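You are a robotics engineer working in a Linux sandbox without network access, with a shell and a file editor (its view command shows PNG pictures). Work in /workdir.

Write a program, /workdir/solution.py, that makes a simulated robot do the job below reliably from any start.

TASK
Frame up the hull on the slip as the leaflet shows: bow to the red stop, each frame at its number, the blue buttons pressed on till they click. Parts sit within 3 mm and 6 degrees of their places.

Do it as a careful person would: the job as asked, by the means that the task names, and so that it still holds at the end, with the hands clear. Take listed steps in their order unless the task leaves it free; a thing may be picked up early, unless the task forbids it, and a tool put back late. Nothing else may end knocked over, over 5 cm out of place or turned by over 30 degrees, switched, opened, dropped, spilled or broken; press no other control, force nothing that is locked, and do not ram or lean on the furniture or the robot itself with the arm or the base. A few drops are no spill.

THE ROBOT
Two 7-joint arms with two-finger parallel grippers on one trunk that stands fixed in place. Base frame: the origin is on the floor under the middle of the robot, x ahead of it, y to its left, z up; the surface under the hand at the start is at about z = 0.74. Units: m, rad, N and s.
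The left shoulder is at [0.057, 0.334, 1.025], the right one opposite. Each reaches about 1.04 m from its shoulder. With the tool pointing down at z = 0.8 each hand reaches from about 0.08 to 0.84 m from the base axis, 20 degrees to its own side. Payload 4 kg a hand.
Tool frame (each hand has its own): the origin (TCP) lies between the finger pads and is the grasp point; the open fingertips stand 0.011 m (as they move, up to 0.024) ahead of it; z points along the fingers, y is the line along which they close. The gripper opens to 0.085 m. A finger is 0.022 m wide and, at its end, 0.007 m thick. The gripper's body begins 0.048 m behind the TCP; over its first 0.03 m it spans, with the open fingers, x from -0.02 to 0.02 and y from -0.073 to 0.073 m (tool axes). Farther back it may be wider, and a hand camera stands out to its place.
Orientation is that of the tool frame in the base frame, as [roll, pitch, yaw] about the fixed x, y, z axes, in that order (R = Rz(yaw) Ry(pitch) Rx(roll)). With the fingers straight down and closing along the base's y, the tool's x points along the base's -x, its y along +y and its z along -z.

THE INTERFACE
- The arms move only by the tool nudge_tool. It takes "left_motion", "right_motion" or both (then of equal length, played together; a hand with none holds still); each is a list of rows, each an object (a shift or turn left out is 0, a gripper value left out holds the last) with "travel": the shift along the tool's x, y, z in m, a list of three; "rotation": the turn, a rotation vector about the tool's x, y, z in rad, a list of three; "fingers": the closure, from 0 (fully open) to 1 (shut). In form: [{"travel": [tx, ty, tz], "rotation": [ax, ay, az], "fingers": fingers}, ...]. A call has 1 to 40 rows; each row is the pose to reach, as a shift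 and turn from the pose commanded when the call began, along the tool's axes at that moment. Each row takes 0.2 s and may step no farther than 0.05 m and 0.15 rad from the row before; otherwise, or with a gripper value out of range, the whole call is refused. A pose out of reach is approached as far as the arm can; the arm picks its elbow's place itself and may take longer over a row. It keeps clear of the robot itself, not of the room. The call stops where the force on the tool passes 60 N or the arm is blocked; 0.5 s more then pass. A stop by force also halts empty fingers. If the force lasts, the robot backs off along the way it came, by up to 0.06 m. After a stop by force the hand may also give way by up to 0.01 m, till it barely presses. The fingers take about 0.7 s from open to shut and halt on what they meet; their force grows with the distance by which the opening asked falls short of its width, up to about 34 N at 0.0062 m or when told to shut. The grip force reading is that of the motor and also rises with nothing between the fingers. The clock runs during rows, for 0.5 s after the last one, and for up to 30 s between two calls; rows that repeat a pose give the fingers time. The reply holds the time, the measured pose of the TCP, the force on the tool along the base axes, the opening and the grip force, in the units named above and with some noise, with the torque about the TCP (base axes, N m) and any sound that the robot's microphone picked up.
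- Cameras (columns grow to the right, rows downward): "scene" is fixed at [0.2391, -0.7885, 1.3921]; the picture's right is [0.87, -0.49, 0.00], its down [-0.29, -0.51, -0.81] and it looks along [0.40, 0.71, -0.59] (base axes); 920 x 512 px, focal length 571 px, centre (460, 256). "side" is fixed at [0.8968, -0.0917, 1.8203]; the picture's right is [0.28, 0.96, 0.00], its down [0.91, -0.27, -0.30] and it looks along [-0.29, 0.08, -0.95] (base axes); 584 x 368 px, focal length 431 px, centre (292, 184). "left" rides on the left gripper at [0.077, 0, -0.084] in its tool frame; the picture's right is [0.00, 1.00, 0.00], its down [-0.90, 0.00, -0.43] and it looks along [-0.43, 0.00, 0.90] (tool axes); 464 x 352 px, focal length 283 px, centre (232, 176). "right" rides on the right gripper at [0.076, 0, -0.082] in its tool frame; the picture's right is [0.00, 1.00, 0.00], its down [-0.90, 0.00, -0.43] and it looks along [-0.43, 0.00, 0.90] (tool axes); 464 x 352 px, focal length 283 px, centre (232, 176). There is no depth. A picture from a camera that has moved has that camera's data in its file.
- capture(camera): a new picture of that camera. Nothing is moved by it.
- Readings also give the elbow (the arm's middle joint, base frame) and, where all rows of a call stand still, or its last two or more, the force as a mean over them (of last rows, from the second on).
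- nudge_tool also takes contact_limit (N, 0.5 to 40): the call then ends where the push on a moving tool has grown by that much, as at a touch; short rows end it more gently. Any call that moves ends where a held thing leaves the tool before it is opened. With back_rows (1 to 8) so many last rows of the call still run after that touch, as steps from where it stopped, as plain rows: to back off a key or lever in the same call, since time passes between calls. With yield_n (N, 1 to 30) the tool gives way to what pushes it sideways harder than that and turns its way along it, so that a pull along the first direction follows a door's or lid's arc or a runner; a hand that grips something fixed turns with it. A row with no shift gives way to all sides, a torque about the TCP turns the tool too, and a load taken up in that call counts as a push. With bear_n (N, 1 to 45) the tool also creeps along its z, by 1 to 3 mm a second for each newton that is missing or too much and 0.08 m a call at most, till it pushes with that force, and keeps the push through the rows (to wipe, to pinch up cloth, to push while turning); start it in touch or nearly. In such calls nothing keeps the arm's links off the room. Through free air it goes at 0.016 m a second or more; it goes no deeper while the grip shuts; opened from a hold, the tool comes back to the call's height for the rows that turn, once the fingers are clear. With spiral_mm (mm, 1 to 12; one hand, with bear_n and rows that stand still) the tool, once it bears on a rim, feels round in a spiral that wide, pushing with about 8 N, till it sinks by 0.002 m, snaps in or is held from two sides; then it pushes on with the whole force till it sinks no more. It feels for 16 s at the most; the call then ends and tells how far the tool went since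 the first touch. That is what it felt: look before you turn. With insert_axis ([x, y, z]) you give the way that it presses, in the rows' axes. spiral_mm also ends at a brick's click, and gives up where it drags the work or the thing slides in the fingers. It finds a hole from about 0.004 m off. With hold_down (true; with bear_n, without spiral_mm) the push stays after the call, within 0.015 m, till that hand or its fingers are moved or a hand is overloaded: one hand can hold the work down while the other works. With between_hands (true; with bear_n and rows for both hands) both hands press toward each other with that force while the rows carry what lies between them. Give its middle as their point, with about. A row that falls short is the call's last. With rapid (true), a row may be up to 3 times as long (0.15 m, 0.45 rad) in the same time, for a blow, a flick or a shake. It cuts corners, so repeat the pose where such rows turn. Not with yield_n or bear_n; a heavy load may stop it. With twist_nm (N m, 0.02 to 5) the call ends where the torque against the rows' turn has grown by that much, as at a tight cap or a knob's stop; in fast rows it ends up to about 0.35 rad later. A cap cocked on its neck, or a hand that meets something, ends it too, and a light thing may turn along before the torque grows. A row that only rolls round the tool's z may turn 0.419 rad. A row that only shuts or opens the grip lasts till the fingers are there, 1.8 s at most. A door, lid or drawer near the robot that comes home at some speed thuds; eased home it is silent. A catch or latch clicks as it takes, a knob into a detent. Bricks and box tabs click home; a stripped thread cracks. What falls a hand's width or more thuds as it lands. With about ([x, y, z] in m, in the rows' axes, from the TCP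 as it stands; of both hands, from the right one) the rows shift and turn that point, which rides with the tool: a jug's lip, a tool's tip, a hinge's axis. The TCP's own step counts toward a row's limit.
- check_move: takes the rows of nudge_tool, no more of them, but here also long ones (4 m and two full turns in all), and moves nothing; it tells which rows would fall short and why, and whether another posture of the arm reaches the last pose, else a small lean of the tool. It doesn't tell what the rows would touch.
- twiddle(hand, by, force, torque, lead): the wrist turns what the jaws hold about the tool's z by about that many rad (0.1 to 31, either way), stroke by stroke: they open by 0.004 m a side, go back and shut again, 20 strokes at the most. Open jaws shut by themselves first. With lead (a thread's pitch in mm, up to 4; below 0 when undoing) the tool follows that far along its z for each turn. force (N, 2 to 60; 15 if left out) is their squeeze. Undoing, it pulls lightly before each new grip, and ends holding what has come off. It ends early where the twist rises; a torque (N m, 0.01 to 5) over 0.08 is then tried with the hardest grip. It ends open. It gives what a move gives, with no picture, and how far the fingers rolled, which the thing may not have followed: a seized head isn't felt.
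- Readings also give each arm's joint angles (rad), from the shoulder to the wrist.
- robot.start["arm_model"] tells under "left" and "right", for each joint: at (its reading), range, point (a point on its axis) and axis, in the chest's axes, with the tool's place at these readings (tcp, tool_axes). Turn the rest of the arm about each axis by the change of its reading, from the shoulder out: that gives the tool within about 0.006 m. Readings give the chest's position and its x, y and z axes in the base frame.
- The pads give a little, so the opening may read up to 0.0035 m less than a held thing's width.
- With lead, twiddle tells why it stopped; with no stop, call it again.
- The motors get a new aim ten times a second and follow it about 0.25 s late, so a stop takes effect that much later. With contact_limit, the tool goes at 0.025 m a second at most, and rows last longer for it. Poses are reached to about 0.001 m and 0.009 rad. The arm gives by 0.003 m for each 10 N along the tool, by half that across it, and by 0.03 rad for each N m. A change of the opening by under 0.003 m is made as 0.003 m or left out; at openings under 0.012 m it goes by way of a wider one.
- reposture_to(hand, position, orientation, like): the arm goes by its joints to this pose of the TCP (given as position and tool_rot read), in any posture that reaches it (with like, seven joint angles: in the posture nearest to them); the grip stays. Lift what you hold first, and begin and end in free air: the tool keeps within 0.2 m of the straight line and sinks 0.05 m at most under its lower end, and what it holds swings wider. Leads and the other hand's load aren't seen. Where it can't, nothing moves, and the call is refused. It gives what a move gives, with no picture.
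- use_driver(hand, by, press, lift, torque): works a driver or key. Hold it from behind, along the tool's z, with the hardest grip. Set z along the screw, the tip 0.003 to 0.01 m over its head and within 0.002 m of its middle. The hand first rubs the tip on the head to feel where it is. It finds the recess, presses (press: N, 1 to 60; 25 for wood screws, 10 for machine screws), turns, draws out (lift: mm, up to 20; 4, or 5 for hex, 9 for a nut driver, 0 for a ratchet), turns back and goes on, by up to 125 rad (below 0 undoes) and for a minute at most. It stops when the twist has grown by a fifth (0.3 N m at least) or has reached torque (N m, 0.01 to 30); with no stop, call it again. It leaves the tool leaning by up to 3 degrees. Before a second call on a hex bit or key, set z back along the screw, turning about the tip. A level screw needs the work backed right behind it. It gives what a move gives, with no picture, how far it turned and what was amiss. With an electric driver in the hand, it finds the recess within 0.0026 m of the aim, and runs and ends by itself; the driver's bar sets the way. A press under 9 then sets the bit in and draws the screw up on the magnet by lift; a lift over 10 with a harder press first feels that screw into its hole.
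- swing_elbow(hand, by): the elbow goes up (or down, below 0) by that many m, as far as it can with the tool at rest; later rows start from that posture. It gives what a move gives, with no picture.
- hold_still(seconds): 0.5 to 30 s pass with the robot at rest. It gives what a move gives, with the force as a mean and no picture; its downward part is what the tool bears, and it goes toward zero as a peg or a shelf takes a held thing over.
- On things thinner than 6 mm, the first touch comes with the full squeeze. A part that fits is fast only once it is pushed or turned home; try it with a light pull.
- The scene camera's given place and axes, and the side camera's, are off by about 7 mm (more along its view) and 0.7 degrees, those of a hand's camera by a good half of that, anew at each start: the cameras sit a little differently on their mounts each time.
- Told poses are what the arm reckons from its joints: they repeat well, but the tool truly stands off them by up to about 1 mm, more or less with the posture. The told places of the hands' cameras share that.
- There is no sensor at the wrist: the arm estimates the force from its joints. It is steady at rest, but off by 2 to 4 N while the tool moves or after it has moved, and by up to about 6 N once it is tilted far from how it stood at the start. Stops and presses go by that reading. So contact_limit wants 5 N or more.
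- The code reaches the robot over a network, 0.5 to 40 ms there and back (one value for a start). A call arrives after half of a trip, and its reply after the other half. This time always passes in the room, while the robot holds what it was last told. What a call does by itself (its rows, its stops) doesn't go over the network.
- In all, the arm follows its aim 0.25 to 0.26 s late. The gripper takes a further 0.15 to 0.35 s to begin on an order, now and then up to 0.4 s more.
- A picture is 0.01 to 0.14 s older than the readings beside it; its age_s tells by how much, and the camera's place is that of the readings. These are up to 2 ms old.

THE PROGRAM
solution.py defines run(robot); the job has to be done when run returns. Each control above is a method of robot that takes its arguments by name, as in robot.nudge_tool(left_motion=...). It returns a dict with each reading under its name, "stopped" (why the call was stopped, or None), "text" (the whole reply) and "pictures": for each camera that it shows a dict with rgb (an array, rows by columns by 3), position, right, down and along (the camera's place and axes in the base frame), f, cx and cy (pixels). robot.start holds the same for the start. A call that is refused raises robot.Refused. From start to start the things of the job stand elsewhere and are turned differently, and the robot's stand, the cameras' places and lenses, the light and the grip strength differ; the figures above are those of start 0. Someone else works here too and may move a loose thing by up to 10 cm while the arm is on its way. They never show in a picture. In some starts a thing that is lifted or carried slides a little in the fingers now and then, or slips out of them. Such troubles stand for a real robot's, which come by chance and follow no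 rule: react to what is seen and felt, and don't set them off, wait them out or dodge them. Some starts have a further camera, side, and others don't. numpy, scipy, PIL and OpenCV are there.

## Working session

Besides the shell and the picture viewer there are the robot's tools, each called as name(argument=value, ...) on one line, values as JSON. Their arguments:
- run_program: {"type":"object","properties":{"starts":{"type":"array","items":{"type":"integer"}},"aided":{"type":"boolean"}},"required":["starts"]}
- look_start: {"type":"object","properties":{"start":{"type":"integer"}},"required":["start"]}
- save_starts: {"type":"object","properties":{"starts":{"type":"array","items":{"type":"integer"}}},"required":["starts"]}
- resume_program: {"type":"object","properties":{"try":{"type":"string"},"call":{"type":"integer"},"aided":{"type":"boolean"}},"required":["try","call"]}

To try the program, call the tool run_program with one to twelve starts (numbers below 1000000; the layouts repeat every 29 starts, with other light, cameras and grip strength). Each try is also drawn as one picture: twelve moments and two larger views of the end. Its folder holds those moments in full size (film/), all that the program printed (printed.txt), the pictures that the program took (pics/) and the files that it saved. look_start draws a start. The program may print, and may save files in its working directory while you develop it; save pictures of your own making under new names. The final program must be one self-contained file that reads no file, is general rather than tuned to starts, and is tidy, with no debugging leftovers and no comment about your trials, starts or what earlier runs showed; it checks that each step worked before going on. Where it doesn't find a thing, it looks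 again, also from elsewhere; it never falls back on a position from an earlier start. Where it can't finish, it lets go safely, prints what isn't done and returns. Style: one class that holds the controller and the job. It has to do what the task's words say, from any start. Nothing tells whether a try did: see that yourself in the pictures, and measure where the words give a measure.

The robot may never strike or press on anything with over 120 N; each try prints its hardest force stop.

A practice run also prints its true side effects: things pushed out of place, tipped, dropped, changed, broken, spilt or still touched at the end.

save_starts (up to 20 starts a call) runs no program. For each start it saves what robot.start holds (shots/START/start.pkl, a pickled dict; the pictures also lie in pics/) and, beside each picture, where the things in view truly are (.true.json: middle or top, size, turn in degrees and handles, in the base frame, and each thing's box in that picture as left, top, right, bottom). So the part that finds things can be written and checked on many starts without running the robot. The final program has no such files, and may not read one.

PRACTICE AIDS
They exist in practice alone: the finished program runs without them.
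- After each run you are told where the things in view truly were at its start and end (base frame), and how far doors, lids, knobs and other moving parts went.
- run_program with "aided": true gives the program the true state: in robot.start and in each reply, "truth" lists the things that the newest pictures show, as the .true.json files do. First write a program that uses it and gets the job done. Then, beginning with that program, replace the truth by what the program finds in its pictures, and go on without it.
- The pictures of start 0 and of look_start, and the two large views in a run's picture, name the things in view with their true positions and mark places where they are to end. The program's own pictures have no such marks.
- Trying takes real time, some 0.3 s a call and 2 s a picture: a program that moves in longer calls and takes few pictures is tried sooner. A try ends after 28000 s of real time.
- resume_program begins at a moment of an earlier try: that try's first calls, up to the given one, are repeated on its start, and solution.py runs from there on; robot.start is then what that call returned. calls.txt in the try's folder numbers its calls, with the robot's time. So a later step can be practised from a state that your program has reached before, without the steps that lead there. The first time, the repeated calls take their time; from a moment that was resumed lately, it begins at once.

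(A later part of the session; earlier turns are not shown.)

View /workdir/tmp/a.png

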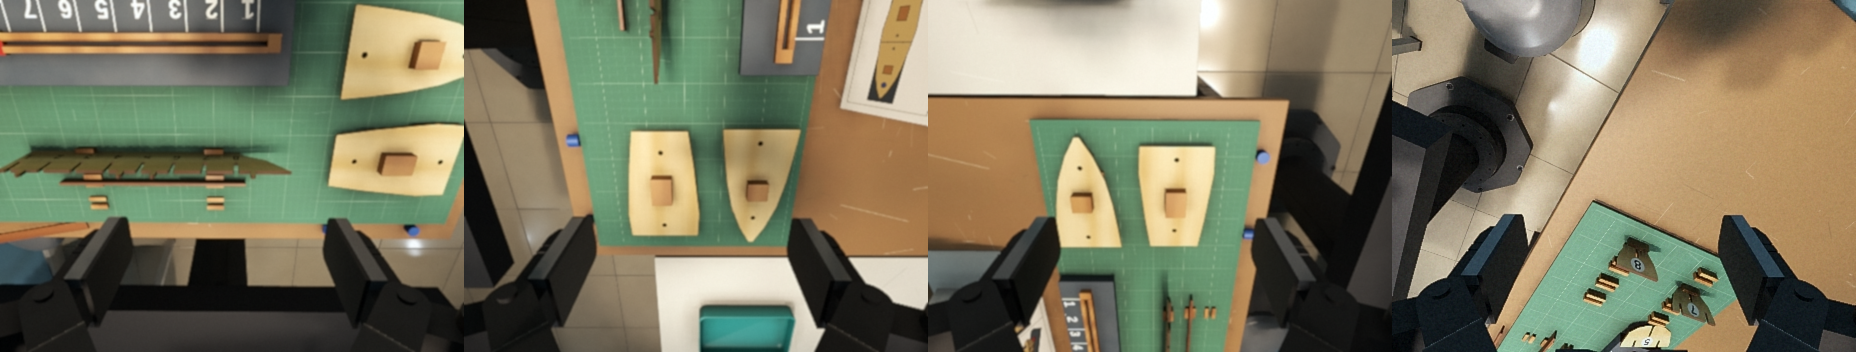

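```bash
cd /workdir && wc -l src/*.py && cat build.sh && cat src/a_head.py
```

```text
    84 src/a_head.py
   268 src/b_shapes.py
   215 src/c_fit.py
   265 src/d_find.py
    67 src/e_kin.py
   119 src/f_plan.py
  1126 src/g_robot.py
  2144 total
#!/bin/bash
# build.sh [final | drop probability]
cd /workdir
if [ "$1" = final ]; then cat src/[a-y]_*.py | grep -v '# DEV' > solution.py; else cat src/[a-y]_*.py dev_tail.py | sed "s/^DROPS = 0/DROPS = ${1:-0}/" > solution.py; fi
python -c "import ast;ast.parse(open('solution.py').read())" && wc -l solution.py
"""Frames up a model hull on its slip: keel, eight frames, two stringers, two decks, two buttons.

Every part is known by its shape. The shapes are fitted to the edges in the hand cameras'
pictures before a part is taken, while it is held and after it is let go.

Lengths are in metres, but outlines are written in millimetres. A pose is a 4 x 4 matrix.
The hull's axes: x to the bow, z up, the origin on the slip's board at station 5.
"""
import itertools
from functools import lru_cache
from types import SimpleNamespace as Record

import cv2
import numpy as np
from scipy.ndimage import gaussian_filter1d, maximum_filter
from scipy.spatial.transform import Rotation

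MM = 0.001
DEG = np.pi / 180
X, Y, Z = np.eye(3)
HANDS = ("left", "right")


# ---------------------------------------------------------------- poses

def pose(at=(0, 0, 0), turn=(0, 0, 0)):
    """The pose with this origin and this rotation vector."""
    result = np.eye(4)
    result[:3, :3] = cv2.Rodrigues(np.array(turn, float))[0]
    result[:3, 3] = at
    return result


def pose_from_axes(at, x, y, z):
    left, _, right = np.linalg.svd(np.column_stack([x, y, z]))
    result = pose(at)
    result[:3, :3] = left @ right
    return result


def inverse(T):
    result = np.eye(4)
    result[:3, :3] = T[:3, :3].T
    result[:3, 3] = -T[:3, :3].T @ T[:3, 3]
    return result


def apply(T, points):
    return np.asarray(points) @ T[:3, :3].T + T[:3, 3]


def turn_of(T):
    return Rotation.from_matrix(T[:3, :3]).as_rotvec()


def turned(by, about):
    """The pose that turns things by this rotation vector about that point."""
    return pose(about, by) @ pose(-np.asarray(about))


def offset(start, end):
    """Shift and rotation vector from one pose to another, in the first one's axes."""
    step = inverse(start) @ end
    return np.r_[step[:3, 3], turn_of(step)]


def raised(T, height):
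    return pose(height * Z) @ T


def levelled(T):
    """The rotation vector of the nearest pose that has one of its axes upright."""
    steepest = T[:3, np.abs(T[2, :3]).argmax()]
    axis = np.cross(steepest, Z) * np.sign(steepest[2])
    return turn_of(pose(turn=unit(axis) * np.arcsin(np.linalg.norm(axis))) @ T)


def heading(vector):
    return np.arctan2(vector[1], vector[0])


def unit(vectors):
    return vectors / (np.linalg.norm(vectors, axis=-1, keepdims=True) + 1e-12)
```

```bash
cd /workdir && sed -n 1,420p src/g_robot.py
```

```text
# ---------------------------------------------------------------- the robot and its job

OPEN = 0.085
CLEARANCE = 0.135
ARM_WIDTH = 0.09
HOVER = 0.02
RELEASE = 7 * MM
SEEN = 0.38
SURE = 0.5
RISKY = 1.5
TRIES = 14
TRACE = False  # DEV


def other(hand):
    return "right" if hand == "left" else "left"


def side_of(hand):
    return 1 if hand == "left" else -1


def distinct(things):
    return list({id(thing): thing for thing in things}.values())


def matching(holds, others):
    """The pairs of holds that have the same hand in the same grasp."""
    return [(a, b) for a in holds for b in others if a.hand == b.hand and a.grasp is b.grasp]


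PARKING = {hand: upright_tool([0.36, side_of(hand) * 0.56, 1.02], 0) for hand in HANDS}


class Shipwright:
    """Moves the arms, keeps track of the parts and builds the hull.

    A step that goes wrong raises RuntimeError; the job then clears the hands, looks again and goes on.
    """

    def __init__(self, robot):
        self.robot = robot
        self.reading = robot.start
        self.arms = {hand: arm_model(robot.start, hand) for hand in HANDS}
        self.mounts = {hand: Record(T=inverse(self.tool(hand)) @ make_view(robot.start["pictures"][hand]).told)
                       for hand in HANDS}
        self.parked = {hand: posture(self.arms[hand], PARKING[hand]) for hand in HANDS}
        self.parts = kit()
        self.keel = self.parts[0]
        self.slip = Record(name="slip", shape=SLIP, T=None, holder=None)
        self.mat = Record(name="mat", shape=MAT, T=pose((0.5, 0, 0.74 + MAT_THICKNESS * MM)), holder=None)
        self.leaflet = Record(T=pose((0.75, 0, 0.74)))
        self.bare = np.zeros(GRID.shape[:2], np.uint8)
        self.doubtful = []
        self.clicks = 0

    # ------------------------------------------------------------ what is where

    def tool(self, hand):
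        turn = Rotation.from_euler("xyz", self.reading[hand + "_tool_rot"])
        return pose(self.reading[hand + "_position"], turn.as_rotvec())

    def gap(self, hand):
        return float(np.clip(self.reading[hand + "_finger_gap"], 0, OPEN))

    def joints(self, hand):
        return np.array(self.reading[hand + "_joint angles"])

    @property
    def level(self):
        return self.mat.T[2, 3]

    def things(self):
        return [thing for thing in (self.mat, self.slip, *self.parts) if thing.T is not None]

    def hull(self):
        return [self.slip, *(part for part in self.parts if part.holder in ("slip", "keel"))]

    def held(self, hand):
        return [part for part in self.parts if part.holder == hand]

    def carriers(self, holder):
        """The things under a part, from the table up."""
        return {"slip": [self.slip], "keel": [self.slip, self.keel]}.get(holder, [])

    def holder_pose(self, holder):
        return self.tool(holder) if holder in HANDS else chain_pose(self.carriers(holder))

    def where(self, thing):
        return self.holder_pose(thing.holder) @ thing.T

    def middle(self, thing):
        return apply(self.where(thing), thing.shape.middle)

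    def give(self, part, holder):
        part.T, part.holder = inverse(self.holder_pose(holder)) @ self.where(part), holder

    def forget(self, part):
        if part.T is not None:
            part.near = self.middle(part)
        part.T = part.holder = None

    def lose(self, part, why):
        self.forget(part)
        raise RuntimeError(why)

    def goal(self, part):
        """Where the part is to go: the keel into the groove, all else onto the keel as it stands."""
        return self.slip.T @ part.seat if part is self.keel else self.where(self.keel) @ part.seat

    def obstacles(self, but=None):
        """The things at rest on the mat and the table."""
        things = [thing for thing in self.things()[1:] if thing is not but and thing.holder not in HANDS]
        return [(thing.shape, self.where(thing)) for thing in things] + [(LEAFLET, self.leaflet.T)]

    def on_mat(self, points, margin):
        return (np.abs(apply(inverse(self.mat.T), points)[..., :2]) < MAT_HALF * MM + margin).all(-1)

    def on_table(self, points):
        """Whether points are surely on the table, whose edges lie close to the mat but for its far side."""
        return self.on_mat(points, 0) | self.on_mat(points - 0.25 * X, 0)

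    def carried(self, hand, tool):
        return hand_bodies(tool, self.gap(hand)) + [(part.shape, tool @ part.T) for part in self.held(hand)]

    def aloft(self, tool, bodies):
        """The tool's pose raised till these bodies clear all on the table."""
        return raised(tool, max(0, self.level + CLEARANCE - lowest(bodies)))

    # ------------------------------------------------------------ moving

    def call(self, control, **arguments):
        """Runs a control, counts the clicks, notices a part that has left the fingers, and tells whether it was stopped."""
        self.reading = getattr(self.robot, control)(**arguments)
        note(control, self.reading["stopped"], self.reading.get("heard", ""))  # DEV
        self.clicks += "snap" in str(self.reading.get("heard"))
        for hand in HANDS:
            for part in self.held(hand):
                if self.gap(hand) < 0.7 * part.grasp.width - 1.8 * MM:
                    self.forget(part)
                    self.fingers(hand, self.gap(hand) + 0.012)
                    raise RuntimeError("it slipped out of the fingers")
        return bool(self.reading["stopped"])

    def follow(self, hand, waypoints, **options):
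        steps = [offset(self.tool(hand), waypoint) for waypoint in (*waypoints, waypoints[-1])]
        rows = [{"travel": list(step[:3]), "rotation": list(step[3:])} for step in steps]
        return self.call("nudge_tool", **{hand + "_motion": rows}, **options)

    def move(self, hand, target, guard=None, step=0.04):
        """Moves straight to the target. With a guard (N) it ends at a touch."""
        start = self.tool(hand)
        way = between(start, target, max(step, np.linalg.norm((target - start)[:3, 3]) / 38))
        return self.follow(hand, way, **({"contact_limit": guard} if guard else {}))

    def settle(self, hand, target):
        """Moves as near to the target as the arm's steps allow."""
        for _ in range(3):
            shift, turn = (target - self.tool(hand))[:3, 3], offset(self.tool(hand), target)[3:]
            if np.linalg.norm(shift[:2]) < 0.55 * MM and abs(shift[2]) < 1.5 * MM and np.abs(turn).max() < 0.006:
                return
            if self.move(hand, target):
                raise RuntimeError("the arm was stopped")

    def fingers(self, hand, gap):
        if abs(gap - self.gap(hand)) > 1 * MM:
            self.call("nudge_tool", **{hand + "_motion": [{"fingers": float(1 - gap / OPEN)}] * 2})

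    def rise(self, hand):
        tool = self.tool(hand)
        above = self.aloft(tool, self.carried(hand, tool))
        if above[2, 3] > tool[2, 3] + 5 * MM and self.move(hand, above, step=0.025):
            raise RuntimeError("the arm was stopped on its way up")

    def is_free(self, hand, joints, margin=12 * MM):
        """Whether the arm, its hand and its load are clear of everything in this posture."""
        bodies, second = self.carried(hand, forward(self.arms[hand], joints)[0]), other(hand)
        return (lowest(bodies) > self.level + 0.05
                and self.arms_apart(hand, joints, self.joints(second)) > ARM_WIDTH + 3 * margin
                and not clash(bodies, self.obstacles() + self.carried(second, self.tool(second)), margin))

    def arms_apart(self, hand, joints, other_joints):
        return apart(arm_line(self.arms[hand], joints), arm_line(self.arms[other(hand)], other_joints))

    def route(self, hand, target, margin=12 * MM):
        """Poses with postures that lead to the target by free swings of the joints, or None."""
        detours = [[]]
        for shift in ((-0.08, 0, 0.03), (0, 0, 0.08), (-0.16, 0, 0.08), (0.08, 0, 0.08), (0, side_of(hand) * 0.12, 0.05)):
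            ends = [pose(shift) @ end for end in (self.tool(hand), target)]
            detours += [ends[:1], ends[1:], ends]
        for detour in detours:
            stops = [(tool, posture(self.arms[hand], tool)) for tool in (*detour, target)]
            corners = [self.joints(hand), *(joints for _, joints in stops)]
            if all(joints is not None for joints in corners):
                if all(self.is_free(hand, joints, margin) for a, b in zip(corners, corners[1:]) for joints in swing(a, b)):
                    return stops
        return None

    def travel(self, hand, target):
        """Takes the hand up and over to a pose in free air."""
        self.rise(hand)
        stops = self.route(hand, target) or self.route(hand, target, 3 * MM)
        if stops is None:
            raise RuntimeError(f"the {hand} arm has no free way")
        for tool, joints in stops:
            self.swing_to(hand, tool, joints)

    def swing_to(self, hand, tool, joints, splits=3):
        """Swings the joints to this posture; a swing that is refused is made in halves."""
        angles = Rotation.from_matrix(tool[:3, :3]).as_euler("xyz")
        try:
            if self.call("reposture_to", hand=hand, position=list(tool[:3, 3]), orientation=list(angles), like=list(joints)):
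                raise RuntimeError(f"the {hand} arm was stopped on its way")
        except self.robot.Refused:
            if not splits:
                raise
            note("split", splits)  # DEV
            halfway = (self.joints(hand) + joints) / 2
            self.swing_to(hand, forward(self.arms[hand], halfway)[0], halfway, splits - 1)
            self.swing_to(hand, tool, joints, splits - 1)

    def can_travel(self, hand, tool):
        joints = posture(self.arms[hand], tool)
        return joints is not None and self.is_free(hand, joints) and self.route(hand, tool) is not None

    def park(self, hand):
        if np.linalg.norm((self.tool(hand) - PARKING[hand])[:3, 3]) > 0.02:
            self.travel(hand, PARKING[hand])

    def within_reach(self, hand, tool):
        """The tool's pose, shifted along the table as little as the arm needs."""
        outward = unit((tool[:3, 3] - self.arms[hand].points[1]) * (1, 1, 0))
        for shift in sorted(np.arange(-0.3, 0.2, 0.02), key=abs):
            if posture(self.arms[hand], pose(shift * outward) @ tool) is not None:
                return pose(shift * outward) @ tool
        return tool

    # ------------------------------------------------------------ seeing

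    def look(self, hand):
        view = make_view(self.robot.capture(camera=hand)["pictures"][hand])
        view.hand, view.tool, view.other_tool = hand, Record(T=self.tool(hand)), self.tool(other(hand))
        view.chain = [back(self.mounts[hand]), back(view.tool)]
        view.gripper = gripper_shape(round(self.gap(hand), 4))
        view.covers = [(view.gripper, view.chain[:1])]
        view.covers += [(shape, view.chain + [T]) for shape, T in hand_bodies(view.other_tool, self.gap(other(hand)))]
        view.covers.append((LEAFLET, view.chain + [self.leaflet]))
        view.hidden = hand_mask(view, view.covers[:1])
        return view

    def look_from(self, hand, tools, gap=OPEN):
        """Pictures from those of the poses that the arm can get to, as they are asked for."""
        self.park(other(hand))
        for tool in tools:
            self.rise(hand)
            if self.can_travel(hand, tool):
                self.travel(hand, tool)
                self.fingers(hand, gap)
                self.call("hold_still", seconds=0.5)
                yield self.look(hand)

    def chain(self, view, thing):
        if thing.holder == view.hand:
            return [view.chain[0], thing]
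        return view.chain + ([view.other_tool] if thing.holder in HANDS else self.carriers(thing.holder)) + [thing]

    def sightings(self, views, things):
        def covers(view, thing):
            return view.covers + [(cover.shape, self.chain(view, cover)) for cover in self.things() if cover is not thing]

        return [sighting(view, thing.shape, self.chain(view, thing), covers(view, thing)) for view in views for thing in things]

    def fit(self, views, thing, shift, yaw, reach, lift=1.0, tilt=0.7, ends=0.2):
        """Fits the pose of a thing at rest to the views, and tells how well they bear it out.
        It may be off by that shift and lift (mm), yaw and tilt (degrees), and by that reach in pixels.
        It counts against the fit if less than that share of the edges at its ends agree."""
        seen = self.sightings(views, self.hull() if thing is self.slip else [thing])
        up = np.abs(self.where(thing)[2, :3])
        loosen(thing, (1 - up) * shift + up * lift, (1 - up) * tilt + up * yaw)
        search(seen, [thing], reach)
        weakest = refine(seen, [thing])
        self.seen = seen  # DEV
        thing.weakest, thing.share = weakest, support(seen)  # DEV
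        lone = len(views) > 3 and sum(support([one]) > 0.25 for one in seen) < 2
        return support(seen) - max(0, ends - weakest) - 0.15 * lone

    # ------------------------------------------------------------ finding things

    def overview(self, round_):
        """Pictures of the whole mat; each round looks from other places."""
        spots = [[(0.10, 0.10, 0), (0.0, 0.13, -90), (-0.02, 0.52, 90)], [(-0.14, 0.03, -70), (0.05, 0.35, 0)],
                 [(0.10, 0.2, 60), (0.14, 0.42, 45)], [(-0.14, 0.25, 90), (-0.08, 0.3, -60)]][round_]
        views = []
        for hand in HANDS:
            side, camera = side_of(hand), pose(-self.mounts[hand].T[0, 3] * X)
            tools = [upright_tool(self.mat.T[:3, 3] + (x, side * y, 0.27), side * azimuth) @ camera for x, y, azimuth in spots]
            views += self.look_from(hand, [self.within_reach(hand, tool) for tool in tools])
        return views

    def region(self, margin):
        """The near right and the far left corner of the mat with a margin."""
        return self.mat.T[:2, 3] + np.outer((-1, 1), MAT_HALF * MM + margin)

    def find_slip(self, views):
        """Finds the slip, with what stands on it. Each view offers places, and all views judge the likeliest."""
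        def judge(T, judges):
            fits = []
            for view in judges:
                self.slip.T = T
                share = self.fit([view], self.slip, 5, 1.5, 10, 3, 0.3)
                seen = self.sightings([view], self.hull())
                fits.append((share, sum(len(visible_edges(one)) for one in seen), self.slip.T))
            share = sum(share * count for share, count, _ in fits) / max(sum(count for _, count, _ in fits), 400)
            return share, max(fits, key=lambda one: one[0] * one[1])[2]

        before, level, offers = self.slip.T, self.level + BOARD * MM, []
        stops = np.vstack([blobs(view, view.stuff[..., RED], level + STOP[2], 0.024) for view in views])
        for view in views:
            claim(view, [])
            for T, turn in itertools.product(propose([view], [unexplained(view)], SLIP, pose(level * Z), *self.region(0.05), 2), (0, np.pi)):
                T = T @ pose(turn=turn * Z)
                off = apply(inverse(T), stops) - STOP
                off = off[(np.abs(off) < (0.15, 0.015, 0.01)).all(1)]
                offers.append(judge(T @ pose(np.median(off, axis=0) * X) if len(off) else T, [view]))
        found = [judge(T, views) for _, T in sorted(offers, key=lambda one: -one[0])[:4]]
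        note("slip", np.round([f[0] for f in offers], 2), np.round([f[0] for f in found], 2))  # DEV
        share, self.slip.T = max([(SEEN, before), *found], key=lambda one: one[0])
        return share > SEEN

    def calibrate(self, views):
        """Finds how each camera sits on its hand, from the finger pads and from the slip seen from three sides."""
        def pads(view):
            return sighting(view, view.gripper, view.chain[:1], keep=view.gripper.plain)

        close = []
        for hand in HANDS:
            for azimuth, gap in ((0, OPEN), (-65, 0.03), (65, 0.02)):
                tool = upright_tool(self.slip.T[:3, 3] + (-0.01, side_of(hand) * 0.06, CLEARANCE + 0.005), azimuth)
                close += self.look_from(hand, [self.within_reach(hand, tool)], gap)
            own = [pads(view) for view in views + close if view.hand == hand]
            search(own, [loosen(self.mounts[hand], 5, 0.5)], 24)
            refine(own, [self.mounts[hand]])
        if self.fit(close, self.slip, 4, 1, 14, 3, 0.1) < SURE and not self.find_slip(close):
            raise RuntimeError("the slip was lost from sight")
        self.slip.T = pose(self.slip.T[:3, 3], heading(self.slip.T[:, 0]) * Z)
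        self.mat.T[2, 3] = self.slip.T[2, 3] - BOARD * MM
        views = views + close
        seen = self.sightings(views, [self.slip]) + [pads(view) for view in views]
        unknowns = [loosen(self.slip, 3, (0.002, 0.002, 1)), *self.mounts.values(), *(loosen(view.tool, 0.4, 0.12) for view in views)]
        refine(seen, unknowns, (3, 2, 1.5, 1, 0.7, 0.6))
        show("calibration", seen)  # DEV
        note("calibration", f"{support(seen):.2f}", self.slip.T[:3, 3], *(offset(m.expected, m.T) * 1e3 for m in self.mounts.values()))  # DEV
        self.mat.T[2, 3] = self.slip.T[2, 3] - BOARD * MM
        share = self.fit(views, self.mat, 5, 0.5, 10, 0.005, 0.001)
        note("mat", f"{share:.2f}", self.mat.T[:3, 3], turn_of(self.mat.T) / DEG)  # DEV
        for view in views:
            view.hidden = hand_mask(view, view.covers[:1])
        return views

    def rests(self, part, stray):
        """How a part may rest: its turn, the level under it, and how unsure its height and tilt are."""
        if "deck" in part.kind:
            return [(0 * X, self.level + height, 5, 6) for height in (0.008, 0, 0.02)[:3 if stray else 1]]
        levels = [self.level, self.level - MAT_THICKNESS * MM][:2 if stray else 1]
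        flat = [90 * DEG * X, -90 * DEG * X][:2 if part is self.keel else 1] if stray else []
        return [(0 * X, level, 1, 0.7) for level in levels] + [(turn, level, 3, 2) for turn in flat for level in levels]

    def find_kind(self, views, group, stray, bar):
        """Finds as many as it can of these parts of one kind; frames are told apart by their outlines."""
        for view in views:
            claim(view, self.sightings([view], self.things()))
        edges, found = [unexplained(view) for view in views], []
        region = self.region(0.12 if stray or "deck" in group[0].kind else -0.002)
        count = 12 * (1 + stray) if group[0].kind == "stringer" else 3 + len(group) // (1 + stray)
        for part in {id(part.shape): part for part in group}.values():
            for turn, level, lift, tilt in self.rests(part, stray):
                for T in propose(views, edges, part.shape, resting(part.shape, turn, level), *region, count):
                    trial = Record(shape=part.shape, T=T, holder=None)
                    share = self.fit(views, trial, 4, 2.5, 10, lift, tilt)
                    if stray and share > 0.25:
                        share = self.fit(views, trial, (10, 2, 2), 1, 20, lift / 2, tilt / 2, ends=0.4)
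                    found.append((share - self.doubt(trial), trial))
                    note("    ?", part.name, f"{trial.share:.2f} {trial.weakest:.2f}", self.middle(trial), np.round(turn_of(trial.T) / DEG, 1)) if trial.share > 0.3 and TRACE else 0  # DEV
        for share, trial in sorted(found, key=lambda one: -one[0]):
            waiting = [part for part in group if part.T is None and part.shape is trial.shape]
            if (share > bar if stray else share > SURE and not self.doubt(trial)) and waiting and not self.is_taken(trial):
                waiting[0].T = trial.T
                note("  found", waiting[0].name, f"{share:.2f}", self.middle(trial), np.round(turn_of(trial.T) / DEG, 1))  # DEV

    def find_buttons(self, views, group, heights=(4,)):
        """Finds the blue spots that several views agree on. How a button lies is seen later, from close by."""
        found = []
        for height in heights:
            spots = np.vstack([blue_spots(view, self.level + height * MM) for view in views])
            spots = spots[self.on_mat(spots, 0.15)]
            for near in np.linalg.norm(spots[:, None] - spots, axis=2) < 0.011:
                trial = Record(shape=BUTTON, T=pose(spots[near].mean(0) - BUTTON.middle), holder=None)
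                in_slip = within(SLIP, apply(inverse(self.slip.T), self.middle(trial)[None]), 0.015 * (height < BOARD))[0]
                scatter = np.linalg.norm(spots[near].std(0)) / 0.005
                found.append((near.sum() * (1 - 0.8 * in_slip) - scatter - 30 * self.doubt(trial), trial))
        for votes, trial in sorted(found, key=lambda one: -one[0]):
            waiting = [part for part in group if part.T is None]
            if waiting and not self.is_taken(trial) and (votes > 0.8 or len(heights) == 1):
                waiting[0].T = trial.T
                note("  found", waiting[0].name, f"{votes:.1f}", self.middle(trial))  # DEV

    def find_tumbled(self, views, shape, spot):
        """Rated finds of a plate near that spot, however it lies. One that lies or stands squarely is the likelier."""
        for view in views:
            claim(view, self.sightings([view], self.things()))
        found, slack = [], 3 * MM / shape.radius / DEG
        for T in tumbled(views, shape, spot + (-0.13, -0.13, -0.03), spot + (0.13, 0.13, 0.11), 32):
            trial = Record(shape=shape, T=T, holder=None)
            self.fit(views, trial, 3, slack, 12, 3, 5)
            found.append((self.fit(views, trial, 1, 1, 5, 1, 2, ends=0.3) - self.doubt(trial), trial))
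            for level in (self.level, self.level - MAT_THICKNESS * MM):
                square = Record(shape=shape, T=resting(shape, levelled(trial.T), level, self.middle(trial)), holder=None)
                if np.abs(apply(square.T, shape.corners) - apply(trial.T, shape.corners))[:, 2].max() < 5 * MM:
                    found.append((self.fit(views, square, 1.5, 1, 6, 0.4, 0.1, ends=0.3) - self.doubt(square) + 0.04, square))
```

```bash
cd /workdir && sed -n 420,780p src/g_robot.py
```

```text
                    found.append((self.fit(views, square, 1.5, 1, 6, 0.4, 0.1, ends=0.3) - self.doubt(square) + 0.04, square))
        note("tumbled", np.round(sorted([one[0] for one in found])[::-1][:12], 2))  # DEV
        return [(share, trial) for share, trial in found if not self.is_taken(trial)]

    def doubt(self, thing):
        """What speaks against a find: it is sunk in the mat or hangs beside it, or the same was sought there in vain."""
        middle, height = self.middle(thing), lowest([(thing.shape, thing.T)]) - self.level
        if self.on_mat(apply(thing.T, thing.shape.corners), 0).all():
            unlikely = height < -3.5 * MM
        else:
            unlikely = height > -5.5 * MM and not self.on_mat(middle, 0)
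        in_vain = sum(shape is thing.shape and np.linalg.norm(place - middle) < 0.03 for shape, place in self.doubtful)
        return 0.06 * (in_vain + unlikely)

    def is_taken(self, trial):
        """Whether a known part is there."""
        for part in self.parts:
            if part.T is not None:
                shared = within(part.shape, apply(inverse(self.where(part)) @ trial.T, trial.shape.wire), MM).mean()
                alike = 0.5 < part.shape.radius / trial.shape.radius < 2 and part is not self.keel
                if shared > 0.35 or alike and np.linalg.norm(self.middle(part) - self.middle(trial)) < 0.008:
                    return True
        return False

    def find_parts(self, views, bar=SEEN):
        self.bare |= green_map(views, self.level)
        for stray in (False, False, True):
            for kind in ("keel", "aft deck", "fore deck", "frame", "stringer"):
                group = [part for part in self.parts if part.kind == kind and part.T is None]
                if group:
                    self.find_kind(views, group, stray, bar)
        self.find_buttons(views, self.parts[-2:])

    def first_survey(self):
        start = [make_view(picture) for picture in self.robot.start["pictures"].values()]
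        for view in start:
            view.chain = [inverse(view.told)]
        self.find_mat(start, [])
        for round_ in range(4):
            views = self.overview(round_)
            self.find_mat(views, start)
            if self.find_slip(views):
                views = self.calibrate(views)
                self.find_leaflet(views + start)
                return self.find_parts(views)
        raise RuntimeError("the slip was not found")

    def find_mat(self, views, farther_views):
        middle = middle_of_mat(views, self.level)
        if middle is not None:
            self.mat.T = pose(middle)
        self.find_leaflet(views + farther_views)

    def find_leaflet(self, views):
        """Finds the leaflet, which leans on the table behind the mat."""
        self.leaflet.T = leaflet_pose(views, self.mat.T @ pose(np.array([MAT_HALF[0] + 60, 0, -MAT_THICKNESS]) * MM))
        note("leaflet", np.round(offset(self.mat.T, self.leaflet.T) * 1e3))  # DEV

    def survey(self, views, bar):
        """Finds the slip and the loose parts afresh."""
        for view in views:
            claim(view, [])
        if self.fit(views, self.slip, 2, 0.5, 5, 0.05, 0.002) < SEEN:
            self.find_slip(views[-4:])
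        for part in self.parts:
            if part.holder is None:
                self.forget(part)
        self.find_parts(views, bar)

    def seek(self, part, spot):
        """Looks from all sides for a part that has fallen or been moved near that spot. Returns the rated finds of a plate."""
        spot, views = np.r_[spot[:2], self.level + 0.02], []
        cameras = [vantage(spot, azimuth, 32, 0.32) for azimuth in (120, 60, 0, -60, -120, 180)]
        for hand in sorted(HANDS, key=lambda hand: -side_of(hand) * spot[1]):
            if len(views) < 4:
                tools = [self.within_reach(hand, camera @ inverse(self.mounts[hand].T)) for camera in cameras]
                views += self.look_from(hand, tools[::side_of(hand)])
        snapshot(self, part, views, spot)  # DEV
        self.bare |= green_map(views, self.level)
        if views and part.kind == "button":
            self.find_buttons(views, [part], range(-4, 120, 8))
        self.last_views = views  # DEV
        return self.find_tumbled(views, part.shape, spot) if views and part.kind != "button" else []

    def locate(self, part):
        """Looks for a part near where it was last, all over the table, and ever farther around.
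        The longer that takes, the less sure a find has to be."""
        views, found = [], [(0, None)]
        for round_, shift in enumerate((0 * X, 0.18 * Y, -0.18 * Y, 0.12 * X)):
            bar = SURE + (SEEN - SURE) * round_ / 3
            if part.T is None and part.near is not None:
                found += self.seek(part, part.near + shift)
                share, best = max(found, key=lambda one: one[0])
                if share > bar:
                    part.T = best.T
                    self.fit(self.last_views, part, 0.01, 0.01, 3, 0.01, 0.01); show("seek " + part.name, self.seen)  # DEV
                    note("  found", part.name, f"{share:.2f}", self.middle(part), np.round(part.T[2, :3], 2))  # DEV
            if not self.choose(part):
                views += self.overview(round_)
                self.survey(views, bar)
            if self.choose(part):
                return
        raise RuntimeError("it was not found")

    def choose(self, part):
        """Lets a part change places with another one of its shape that is easier to get; tells whether its place is known."""
        for twin in self.parts:
            if twin is not part and twin.shape is part.shape and twin.T is not None and twin.holder is None:
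                if part.T is None or self.risk(part) > max(self.risk(twin), RISKY):
                    (part.T, part.near, part.tried), (twin.T, twin.near, twin.tried) = (
                        (one.T, one.near, one.tried) for one in (twin, part))
        return part.T is not None

    def confirm(self, part, share):
        if share < 0.8 * SEEN:
            self.doubtful.append((part.shape, self.middle(part)))
            self.lose(part, "it is not where it was")

    def examine(self, button):
        """Looks at a button from close by: whether it stands or lies, and which end has the hole."""
        middle = self.middle(button)
        hand = "left" if middle[1] > 0 else "right"
        tools = [vantage(middle, azimuth, 45, 0.22) @ inverse(self.mounts[hand].T) for azimuth in (0, 70, -70, 125, -125, 35, -35)]
        views = list(itertools.islice(self.look_from(hand, tools), 3))
        spots = np.vstack([middle, *(blue_spots(view, middle[2]) for view in views)])[1:]
        spots = spots[np.linalg.norm(spots - middle, axis=1) < 0.018]
        middle, found = np.median(spots, axis=0) if len(spots) else middle, []
        for turn in [np.eye(4), *(pose(turn=yaw * DEG * Z) @ pose(turn=90 * DEG * X) for yaw in range(0, 180, 45))]:
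            button.T, button.holder = pose(middle) @ turn @ pose(-BUTTON.middle), None
            self.fit(views, button, 4, 15, 14, 5, 0.2)
            found.append((self.fit(views, button, 1.5, 5, 6, 1.5, 0.2), button.T))
        share, button.T = max(found, key=lambda one: one[0])
        self.fit(views, button, 0.01, 0.01, 3, 0.01, 0.01); show("examine", self.seen)  # DEV
        note("examine", np.round([f[0] for f in found], 2), self.middle(button), button.T[:3, 2])  # DEV
        shares = [self.fit([view], Record(shape=BUTTON, T=button.T, holder=None), 0.3, 1, 3, 0.3, 0.1) for view in views]
        self.confirm(button, max([share, *sorted(shares)[-2:-1]]))
        ends = [(*darkness_of_end(view, button.T, height), height) for view in views for height in (0, BUTTON_HEIGHT * MM)]
        _, darkness, height = max(ends)
        note("ends", np.round([end for end in ends if end[0] > 0.2], 2).tolist())  # DEV
        if (darkness > 0.3) != (height == 0):
            button.T = button.T @ turned(np.pi * X, BUTTON.middle)

    def identify(self, part, views):
        """Makes sure by its outline that this is the frame that it was taken for."""
        place, part.T, part.holder = self.where(part), None, None
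        rivals = [frame for frame in self.parts if frame.kind == "frame" and frame.holder is None]
        shares = [self.fit(views, Record(shape=frame.shape, T=place, holder=None), 2, 0.5, 5, 0.3, 0.1) for frame in rivals]
        best = rivals[np.argmax(np.add(shares, [0.03 * (frame is part) for frame in rivals]))]
        note("identify", *(f"{frame.name[-1]}:{share:.2f}" for frame, share in zip(rivals, shares)))  # DEV
        part.T, best.T = best.T, place
        if best is not part:
            raise RuntimeError(f"that was {best.name}")

    # ------------------------------------------------------------ planning

    def holds(self, part, at, grasps=None, hands=HANDS, slant=0.4):
        """The ways in which an arm can hold the part at that pose and rise from there, with how awkward each is.
        The line along which the fingers close may rise by that slant."""
        found = []
        for twin, grasp in itertools.product(part.shape.twins, part.grasps if grasps is None else grasps):
            tool = at @ twin @ grasp.T
            if tool[2, 2] > -0.45 or abs(tool[2, 1]) > slant:
                continue
            above = self.aloft(tool, hand_bodies(tool, 0) + [(part.shape, at)])
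            for hand in hands:
                low = posture(self.arms[hand], tool)
                high = None if low is None else posture(self.arms[hand], above)
                if high is not None and self.arms_apart(hand, high, self.parked[other(hand)]) > ARM_WIDTH + 0.06:
                    cost = max(strain(low), strain(high)) + 2 * np.arccos(min(-tool[2, 2], 1)) + 3 * abs(tool[2, 1])
                    found.append(Record(hand=hand, grasp=grasp, twin=twin, at=at, tool=tool, joints=low, cost=cost, room={}))
        return found

    def has_room(self, part, hold, gap):
        """Whether the hand, opened so far, can come down to the part."""
        if gap not in hold.room:
            points = wire_of(hand_bodies(hold.tool, gap))
            floor = self.level - MAT_THICKNESS * MM * ~self.on_mat(points, 2 * MM)
            hands = (hand_bodies(backed_off(hold.tool, up), gap) for up in (0, 0.02, 0.05))
            hold.room[gap] = (points[:, 2] > floor - 0.8 * MM).all() and not any(clash(hand, self.obstacles(part), 1.5 * MM) for hand in hands)
        return hold.room[gap]

    def clutter(self, points, free):
        """How many of the points are as low as the parts' stands, and over a piece of the mat that is not free."""
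        points = points[(points[:, 2] < self.level + 0.014) & self.on_mat(points, -5 * MM)]
        return np.count_nonzero(at_grid(free, points) == 0)

    def takes(self, part, at, rescues):
        """The holds that have room to take the part there. Clutter under the fingers and a failed try are risks."""
        found = self.holds(part, at, rescues + part.grasps, slant=0.75)
        found = [take for take in found if self.has_room(part, take, take.grasp.opening)]
        for take in found:
            again = sum(np.abs(take.tool - tool).max() < 0.02 for tool in part.tried)
            beside = sum(np.linalg.norm((take.tool - tool)[:3, 3]) < 0.012 for tool in part.tried)
            clutter = self.clutter(apply(take.tool, gripper_shape(take.grasp.opening).wire), self.bare) / 15
            take.risk = min(clutter, 3) + 2 * again + 0.6 * beside
            take.cost += take.grasp.cost + take.risk
        return found

    def risk(self, part):
        return min((take.risk for take in self.takes(part, self.where(part), part.rescues)), default=np.inf)

    def pairs(self, part, takes, puts):
        """The pairs of holds by which one hand can take the part and put it, the easiest first."""
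        def cost(pair):
            return pair[0].cost + 1.2 * pair[1].cost + 0.15 * np.abs(pair[0].joints - pair[1].joints).max()

        for take, put in sorted(matching(takes, puts), key=cost):
            if self.has_room(part, take, take.grasp.opening) and self.has_room(part, put, put.grasp.width + RELEASE):
                yield take, put

    def plan_handover(self, part, takes, puts):
        """How one hand can take a plate and offer it to the other one in a grasp that seats it: the take,
        the offering hand's pose, the part's twin that the other hand holds, and that hand's put."""
        puts = [put for put in puts if self.has_room(part, put, put.grasp.width + RELEASE)]
        ways, refused = [], set()
        for take, put, twin in itertools.product(takes, puts, part.shape.twins):
            cosine = take.grasp.T[:3, 2] @ (twin @ put.grasp.T)[:3, 2]
            if take.hand != put.hand and -0.7 < cosine < 0.4:
                ways.append((take.cost + put.cost + put.grasp.cost + abs(cosine), take, put, twin))
        for _, take, put, twin in sorted(ways, key=lambda way: way[0]):
            giver, taker, key = take.grasp.T, twin @ put.grasp.T, (id(take.grasp), id(put.grasp), id(twin), take.hand)
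            if key in refused:
                continue
            refused.add(key)
            line = [taker @ pose(-distance * Z) for distance in (0, 0.03, 0.09)]
            if any(clash(hand_bodies(tool, put.grasp.opening), hand_bodies(giver, take.grasp.opening), 4 * MM) for tool in line):
                continue
            up, left = -unit(giver[:3, 2] + taker[:3, 2]), side_of(take.hand) * unit(taker[:3, 2] - giver[:3, 2])
            meeting, offers = pose_from_axes((giver + taker)[:3, 3] / 2, np.cross(left, up), left, up), []
            for x, yaw in itertools.product((0.45, 0.58), range(-60, 61, 30)):
                at = pose([x, 0, self.level + 0.22], yaw * DEG * Z) @ inverse(meeting)
                joints = [posture(self.arms[take.hand], at @ giver), *(posture(self.arms[put.hand], at @ tool) for tool in line)]
                if all(one is not None for one in joints):
                    offers.append((sum(map(strain, joints)) + abs(yaw) / 60, at @ giver))
            if offers:
                return take, min(offers, key=lambda one: one[0])[1], twin, put
        return None

    def room(self, but=None):
        """Over the grid: how far (cells) it is to the nearest thing, clutter or edge of the table."""
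        free = self.bare | ~self.on_mat(GRID, 0) | (footprint([(but.shape, self.where(but))]) if but else 0)
        free = free * self.on_table(GRID) * (1 - footprint(self.obstacles(but)))
        return cv2.distanceTransform(free.astype(np.uint8), cv2.DIST_L2, 3)

    def slides(self, part):
        """The shifts by which a lying plate can slide to where fingers have room at its edges, the shortest first."""
        at, obstacles = self.where(part), self.obstacles(part)
        flat = resting(part.shape, levelled(at), lowest([(part.shape, at)]), self.middle(part))
        holds = [hold for hold in self.holds(part, flat, part.rescues) if hold.tool[2, 2] < -0.99 and hold.grasp.cost < 1.5]
        ways, wire = list(COMPASS), apply(at, part.shape.wire)
        wire, free = wire[wire[:, 2] < self.level + 0.009], self.bare | cv2.dilate(footprint([(part.shape, at)]), None)
        for distance in np.arange(0.01, 0.16, 0.01):
            ways = [way for way in ways if self.clutter(wire + distance * way, free) < 3 and self.can_shift(part, distance * way)]
            for shift in distance * np.array(ways):
                hands = (hand_bodies(pose(shift) @ hold.tool, hold.grasp.opening) for hold in holds)
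                if any(self.clutter(wire_of(hand[:1]), free) < 4 and not clash(hand, obstacles, 6 * MM) for hand in hands):
                    yield shift

    def shoves(self, part):
        """The shifts that bring a plate into the open, the best first."""
        room, wire = self.room(part), apply(self.where(part), part.shape.wire)
        shifts = [0.03 * way for way in COMPASS if self.can_shift(part, 0.01 * way)]
        return sorted(shifts, key=lambda shift: -at_grid(room, wire + shift).clip(0, 12).mean())

    def can_shift(self, part, shift):
        """Whether the part stays on the table and runs into nothing that it does not touch now."""
        before, after = ([(part.shape, pose(way + 2 * MM * Z) @ self.where(part))] for way in (0 * shift, shift))
        return (self.on_table(self.middle(part) + 1.5 * shift + 0.02 * unit(shift))
                and not any(clash(after, [body], 0) and not (body[0] is LEAFLET and clash(before, [body], 0))
                            for body in self.obstacles(part) + [(MAT, self.mat.T)]))

    def plan_drag(self, part, anyhow):
        """A stroke that moves a plate to where it can be taken or, if that will do, anyhow into the open."""
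        lying = abs((self.where(part) @ part.shape.solids[0].axes)[2, 2]) > 0.8
        shifts = itertools.chain(itertools.islice(self.slides(part), 20 * lying), self.shoves(part)[:8 * anyhow])
        return next(filter(None, (self.plan_stroke(part, 1.5 * shift) for shift in shifts)), None)

    def plan_stroke(self, part, shift):
        """A hand, the pose in which its shut fingers bear on a plate, best at its rear, and the shift to go on by."""
        way, column, spots = unit(shift), np.outer(np.arange(0.06, -0.03, -0.5 * MM), Z), []
        for ahead, aside in itertools.product((-30, -15, 0, 15, 30), (0, -15, 15, -30, 30, -70, 70)):
            spot = self.middle(part) + (ahead * way + aside * np.cross(Z, way)) * MM
            probes = spot + np.vstack([0 * Z, 6 * MM * COMPASS[::3]])[:, None] + column
            hits = within(part.shape, apply(inverse(self.where(part)), probes.reshape(-1, 3)), 0).reshape(9, -1)
            if hits[0].any():
                spots.append((ahead / 60 + abs(aside) / 30 - 3 * hits.any(1).mean(), spot + column[hits.any(0).argmax()]))
        for (_, spot), yaw in itertools.product(sorted(spots, key=lambda one: one[0]), (90, -90, 0, 180, 45, -45, 135, -135)):
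            tool = upright_tool(spot + fingertip(0) * Z, heading(way) / DEG + yaw)
            tools = [raised(tool, 0.05), tool, *between(tool, pose(shift) @ tool, 0.01)]
            if (not any(np.linalg.norm((tool - tried)[:3, 3]) < 5 * MM for tried in part.tried)
                    and not any(clash(hand_bodies(one, 0), self.obstacles(part), 2 * MM) for one in tools)):
                for hand in sorted(HANDS, key=lambda hand: -side_of(hand) * spot[1]):
                    if all(posture(self.arms[hand], one) is not None for one in (raised(tool, CLEARANCE), tool, tools[-1])):
                        return hand, tool, shift
        return None

    def free_places(self, part, turn):
        """Poses in which the part, turned so, rests on bare mat with room around it; near ones first."""
        clear = cv2.erode(self.bare, np.ones((11, 11), np.uint8))
        spots = GRID[::10, ::10][clear[::10, ::10] > 0]
        spots = spots[self.on_mat(spots, -0.04)]
        near = (self.middle(part) + self.mat.T[:3, 3]) / 2
        for spot in sorted(spots, key=lambda spot: np.linalg.norm(spot - near)):
            for yaw in range(0, 360, 30):
                at = pose(spot, yaw * DEG * Z) @ resting(part.shape, turn, self.level)
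                if at_grid(clear, apply(at, part.shape.wire)).all() and not clash([(part.shape, at)], self.obstacles(part), 0.03):
                    yield at

    def plan_set_down(self, part, takes, puts):
        """How to take the part and set it down so that it can be seated from there, or else be turned on."""
        takes, found, spare = [take for take in takes if any(take.grasp is grasp for grasp in part.grasps)], [], None
        for turn in (0 * X, 90 * DEG * X) if part.kind == "button" else (0 * X,):
            for at in itertools.islice(self.free_places(part, turn), 120 if takes else 0):
                first = next(self.pairs(part, takes, self.holds(part, at, distinct(take.grasp for take in takes))), None)
                second = first and next(self.pairs(part, self.holds(part, at), puts), None)
                spare = first or spare
                if second:
                    found.append((sum(hold.cost for hold in (*first, *second)), first))
                if len(found) == 6:
                    break
            if found:
                return min(found, key=lambda one: one[0])[1]
        return spare

    def watching_poses(self, hand, part):
        """Tool poses from which the free hand's camera sees the held part well, the best first."""
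        at, worker = self.where(part), hand_bodies(self.tool(other(hand)), self.gap(other(hand)))
        target, points = self.middle(part) - part.depth / 3 * Z, apply(at, part.shape.points[::5])
        rated = []
        for azimuth, slant, distance in itertools.product(range(0, 360, 20), (55, 42), (0.27, 0.34)):
            camera = vantage(target, azimuth, slant, distance)
            facing = abs(at[:3, 1] @ camera[:3, 2]) if part.kind in ("keel", "frame", "stringer") else 0.7
            tool = camera @ inverse(self.mounts[hand].T)
            joints = posture(self.arms[hand], tool)
            if joints is not None and facing > 0.3 and self.arms_apart(hand, joints, self.joints(other(hand))) > ARM_WIDTH + 0.06:
                hidden = np.any([blocked(shape, T, points, camera[:3, 3]) for shape, T in worker + self.obstacles()], axis=0)
                own_side = side_of(hand) * np.sin(azimuth * DEG)
                rated.append((3 * hidden.mean() - min(facing, 0.7) + 3 * distance + 0.3 * (strain(joints) - own_side), tool))
        return [tool for _, tool in sorted(rated, key=lambda one: one[0])]

    def watch(self, hand, part):
        """Brings the free hand to where it sees the held part and stays clear of the other hand's way up and down."""
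        worker = self.tool(other(hand))
        ways = [body for height in (-0.08, -0.04, 0, 0.04) for body in self.carried(other(hand), raised(worker, height))]
        for tool in self.watching_poses(hand, part):
            if not clash(hand_bodies(tool, OPEN), ways, 0.03) and self.can_travel(hand, tool):
                self.travel(hand, tool)
                self.fingers(hand, OPEN)
                return True
        note("NO WATCH")  # DEV
        return False

    # ------------------------------------------------------------ taking, handing over and setting down

    def find_again(self, part, views):
        """Fits a part that is about to be taken to close views of it."""
        before = self.where(part)  # DEV
        unsure = (3, 3) if "deck" in part.kind else (1.5, 0.2 if part.kind == "button" else 0.7)
        share = self.fit(views, part, 4, 10 if part.kind == "button" else 2, 12, *unsure)
        show("close " + part.name, self.seen)  # DEV
        note("close look", part.name, f"{share:.2f} ({part.share:.2f} {part.weakest:.2f})", np.round(offset(before, self.where(part)) * 1e3, 1))  # DEV
```

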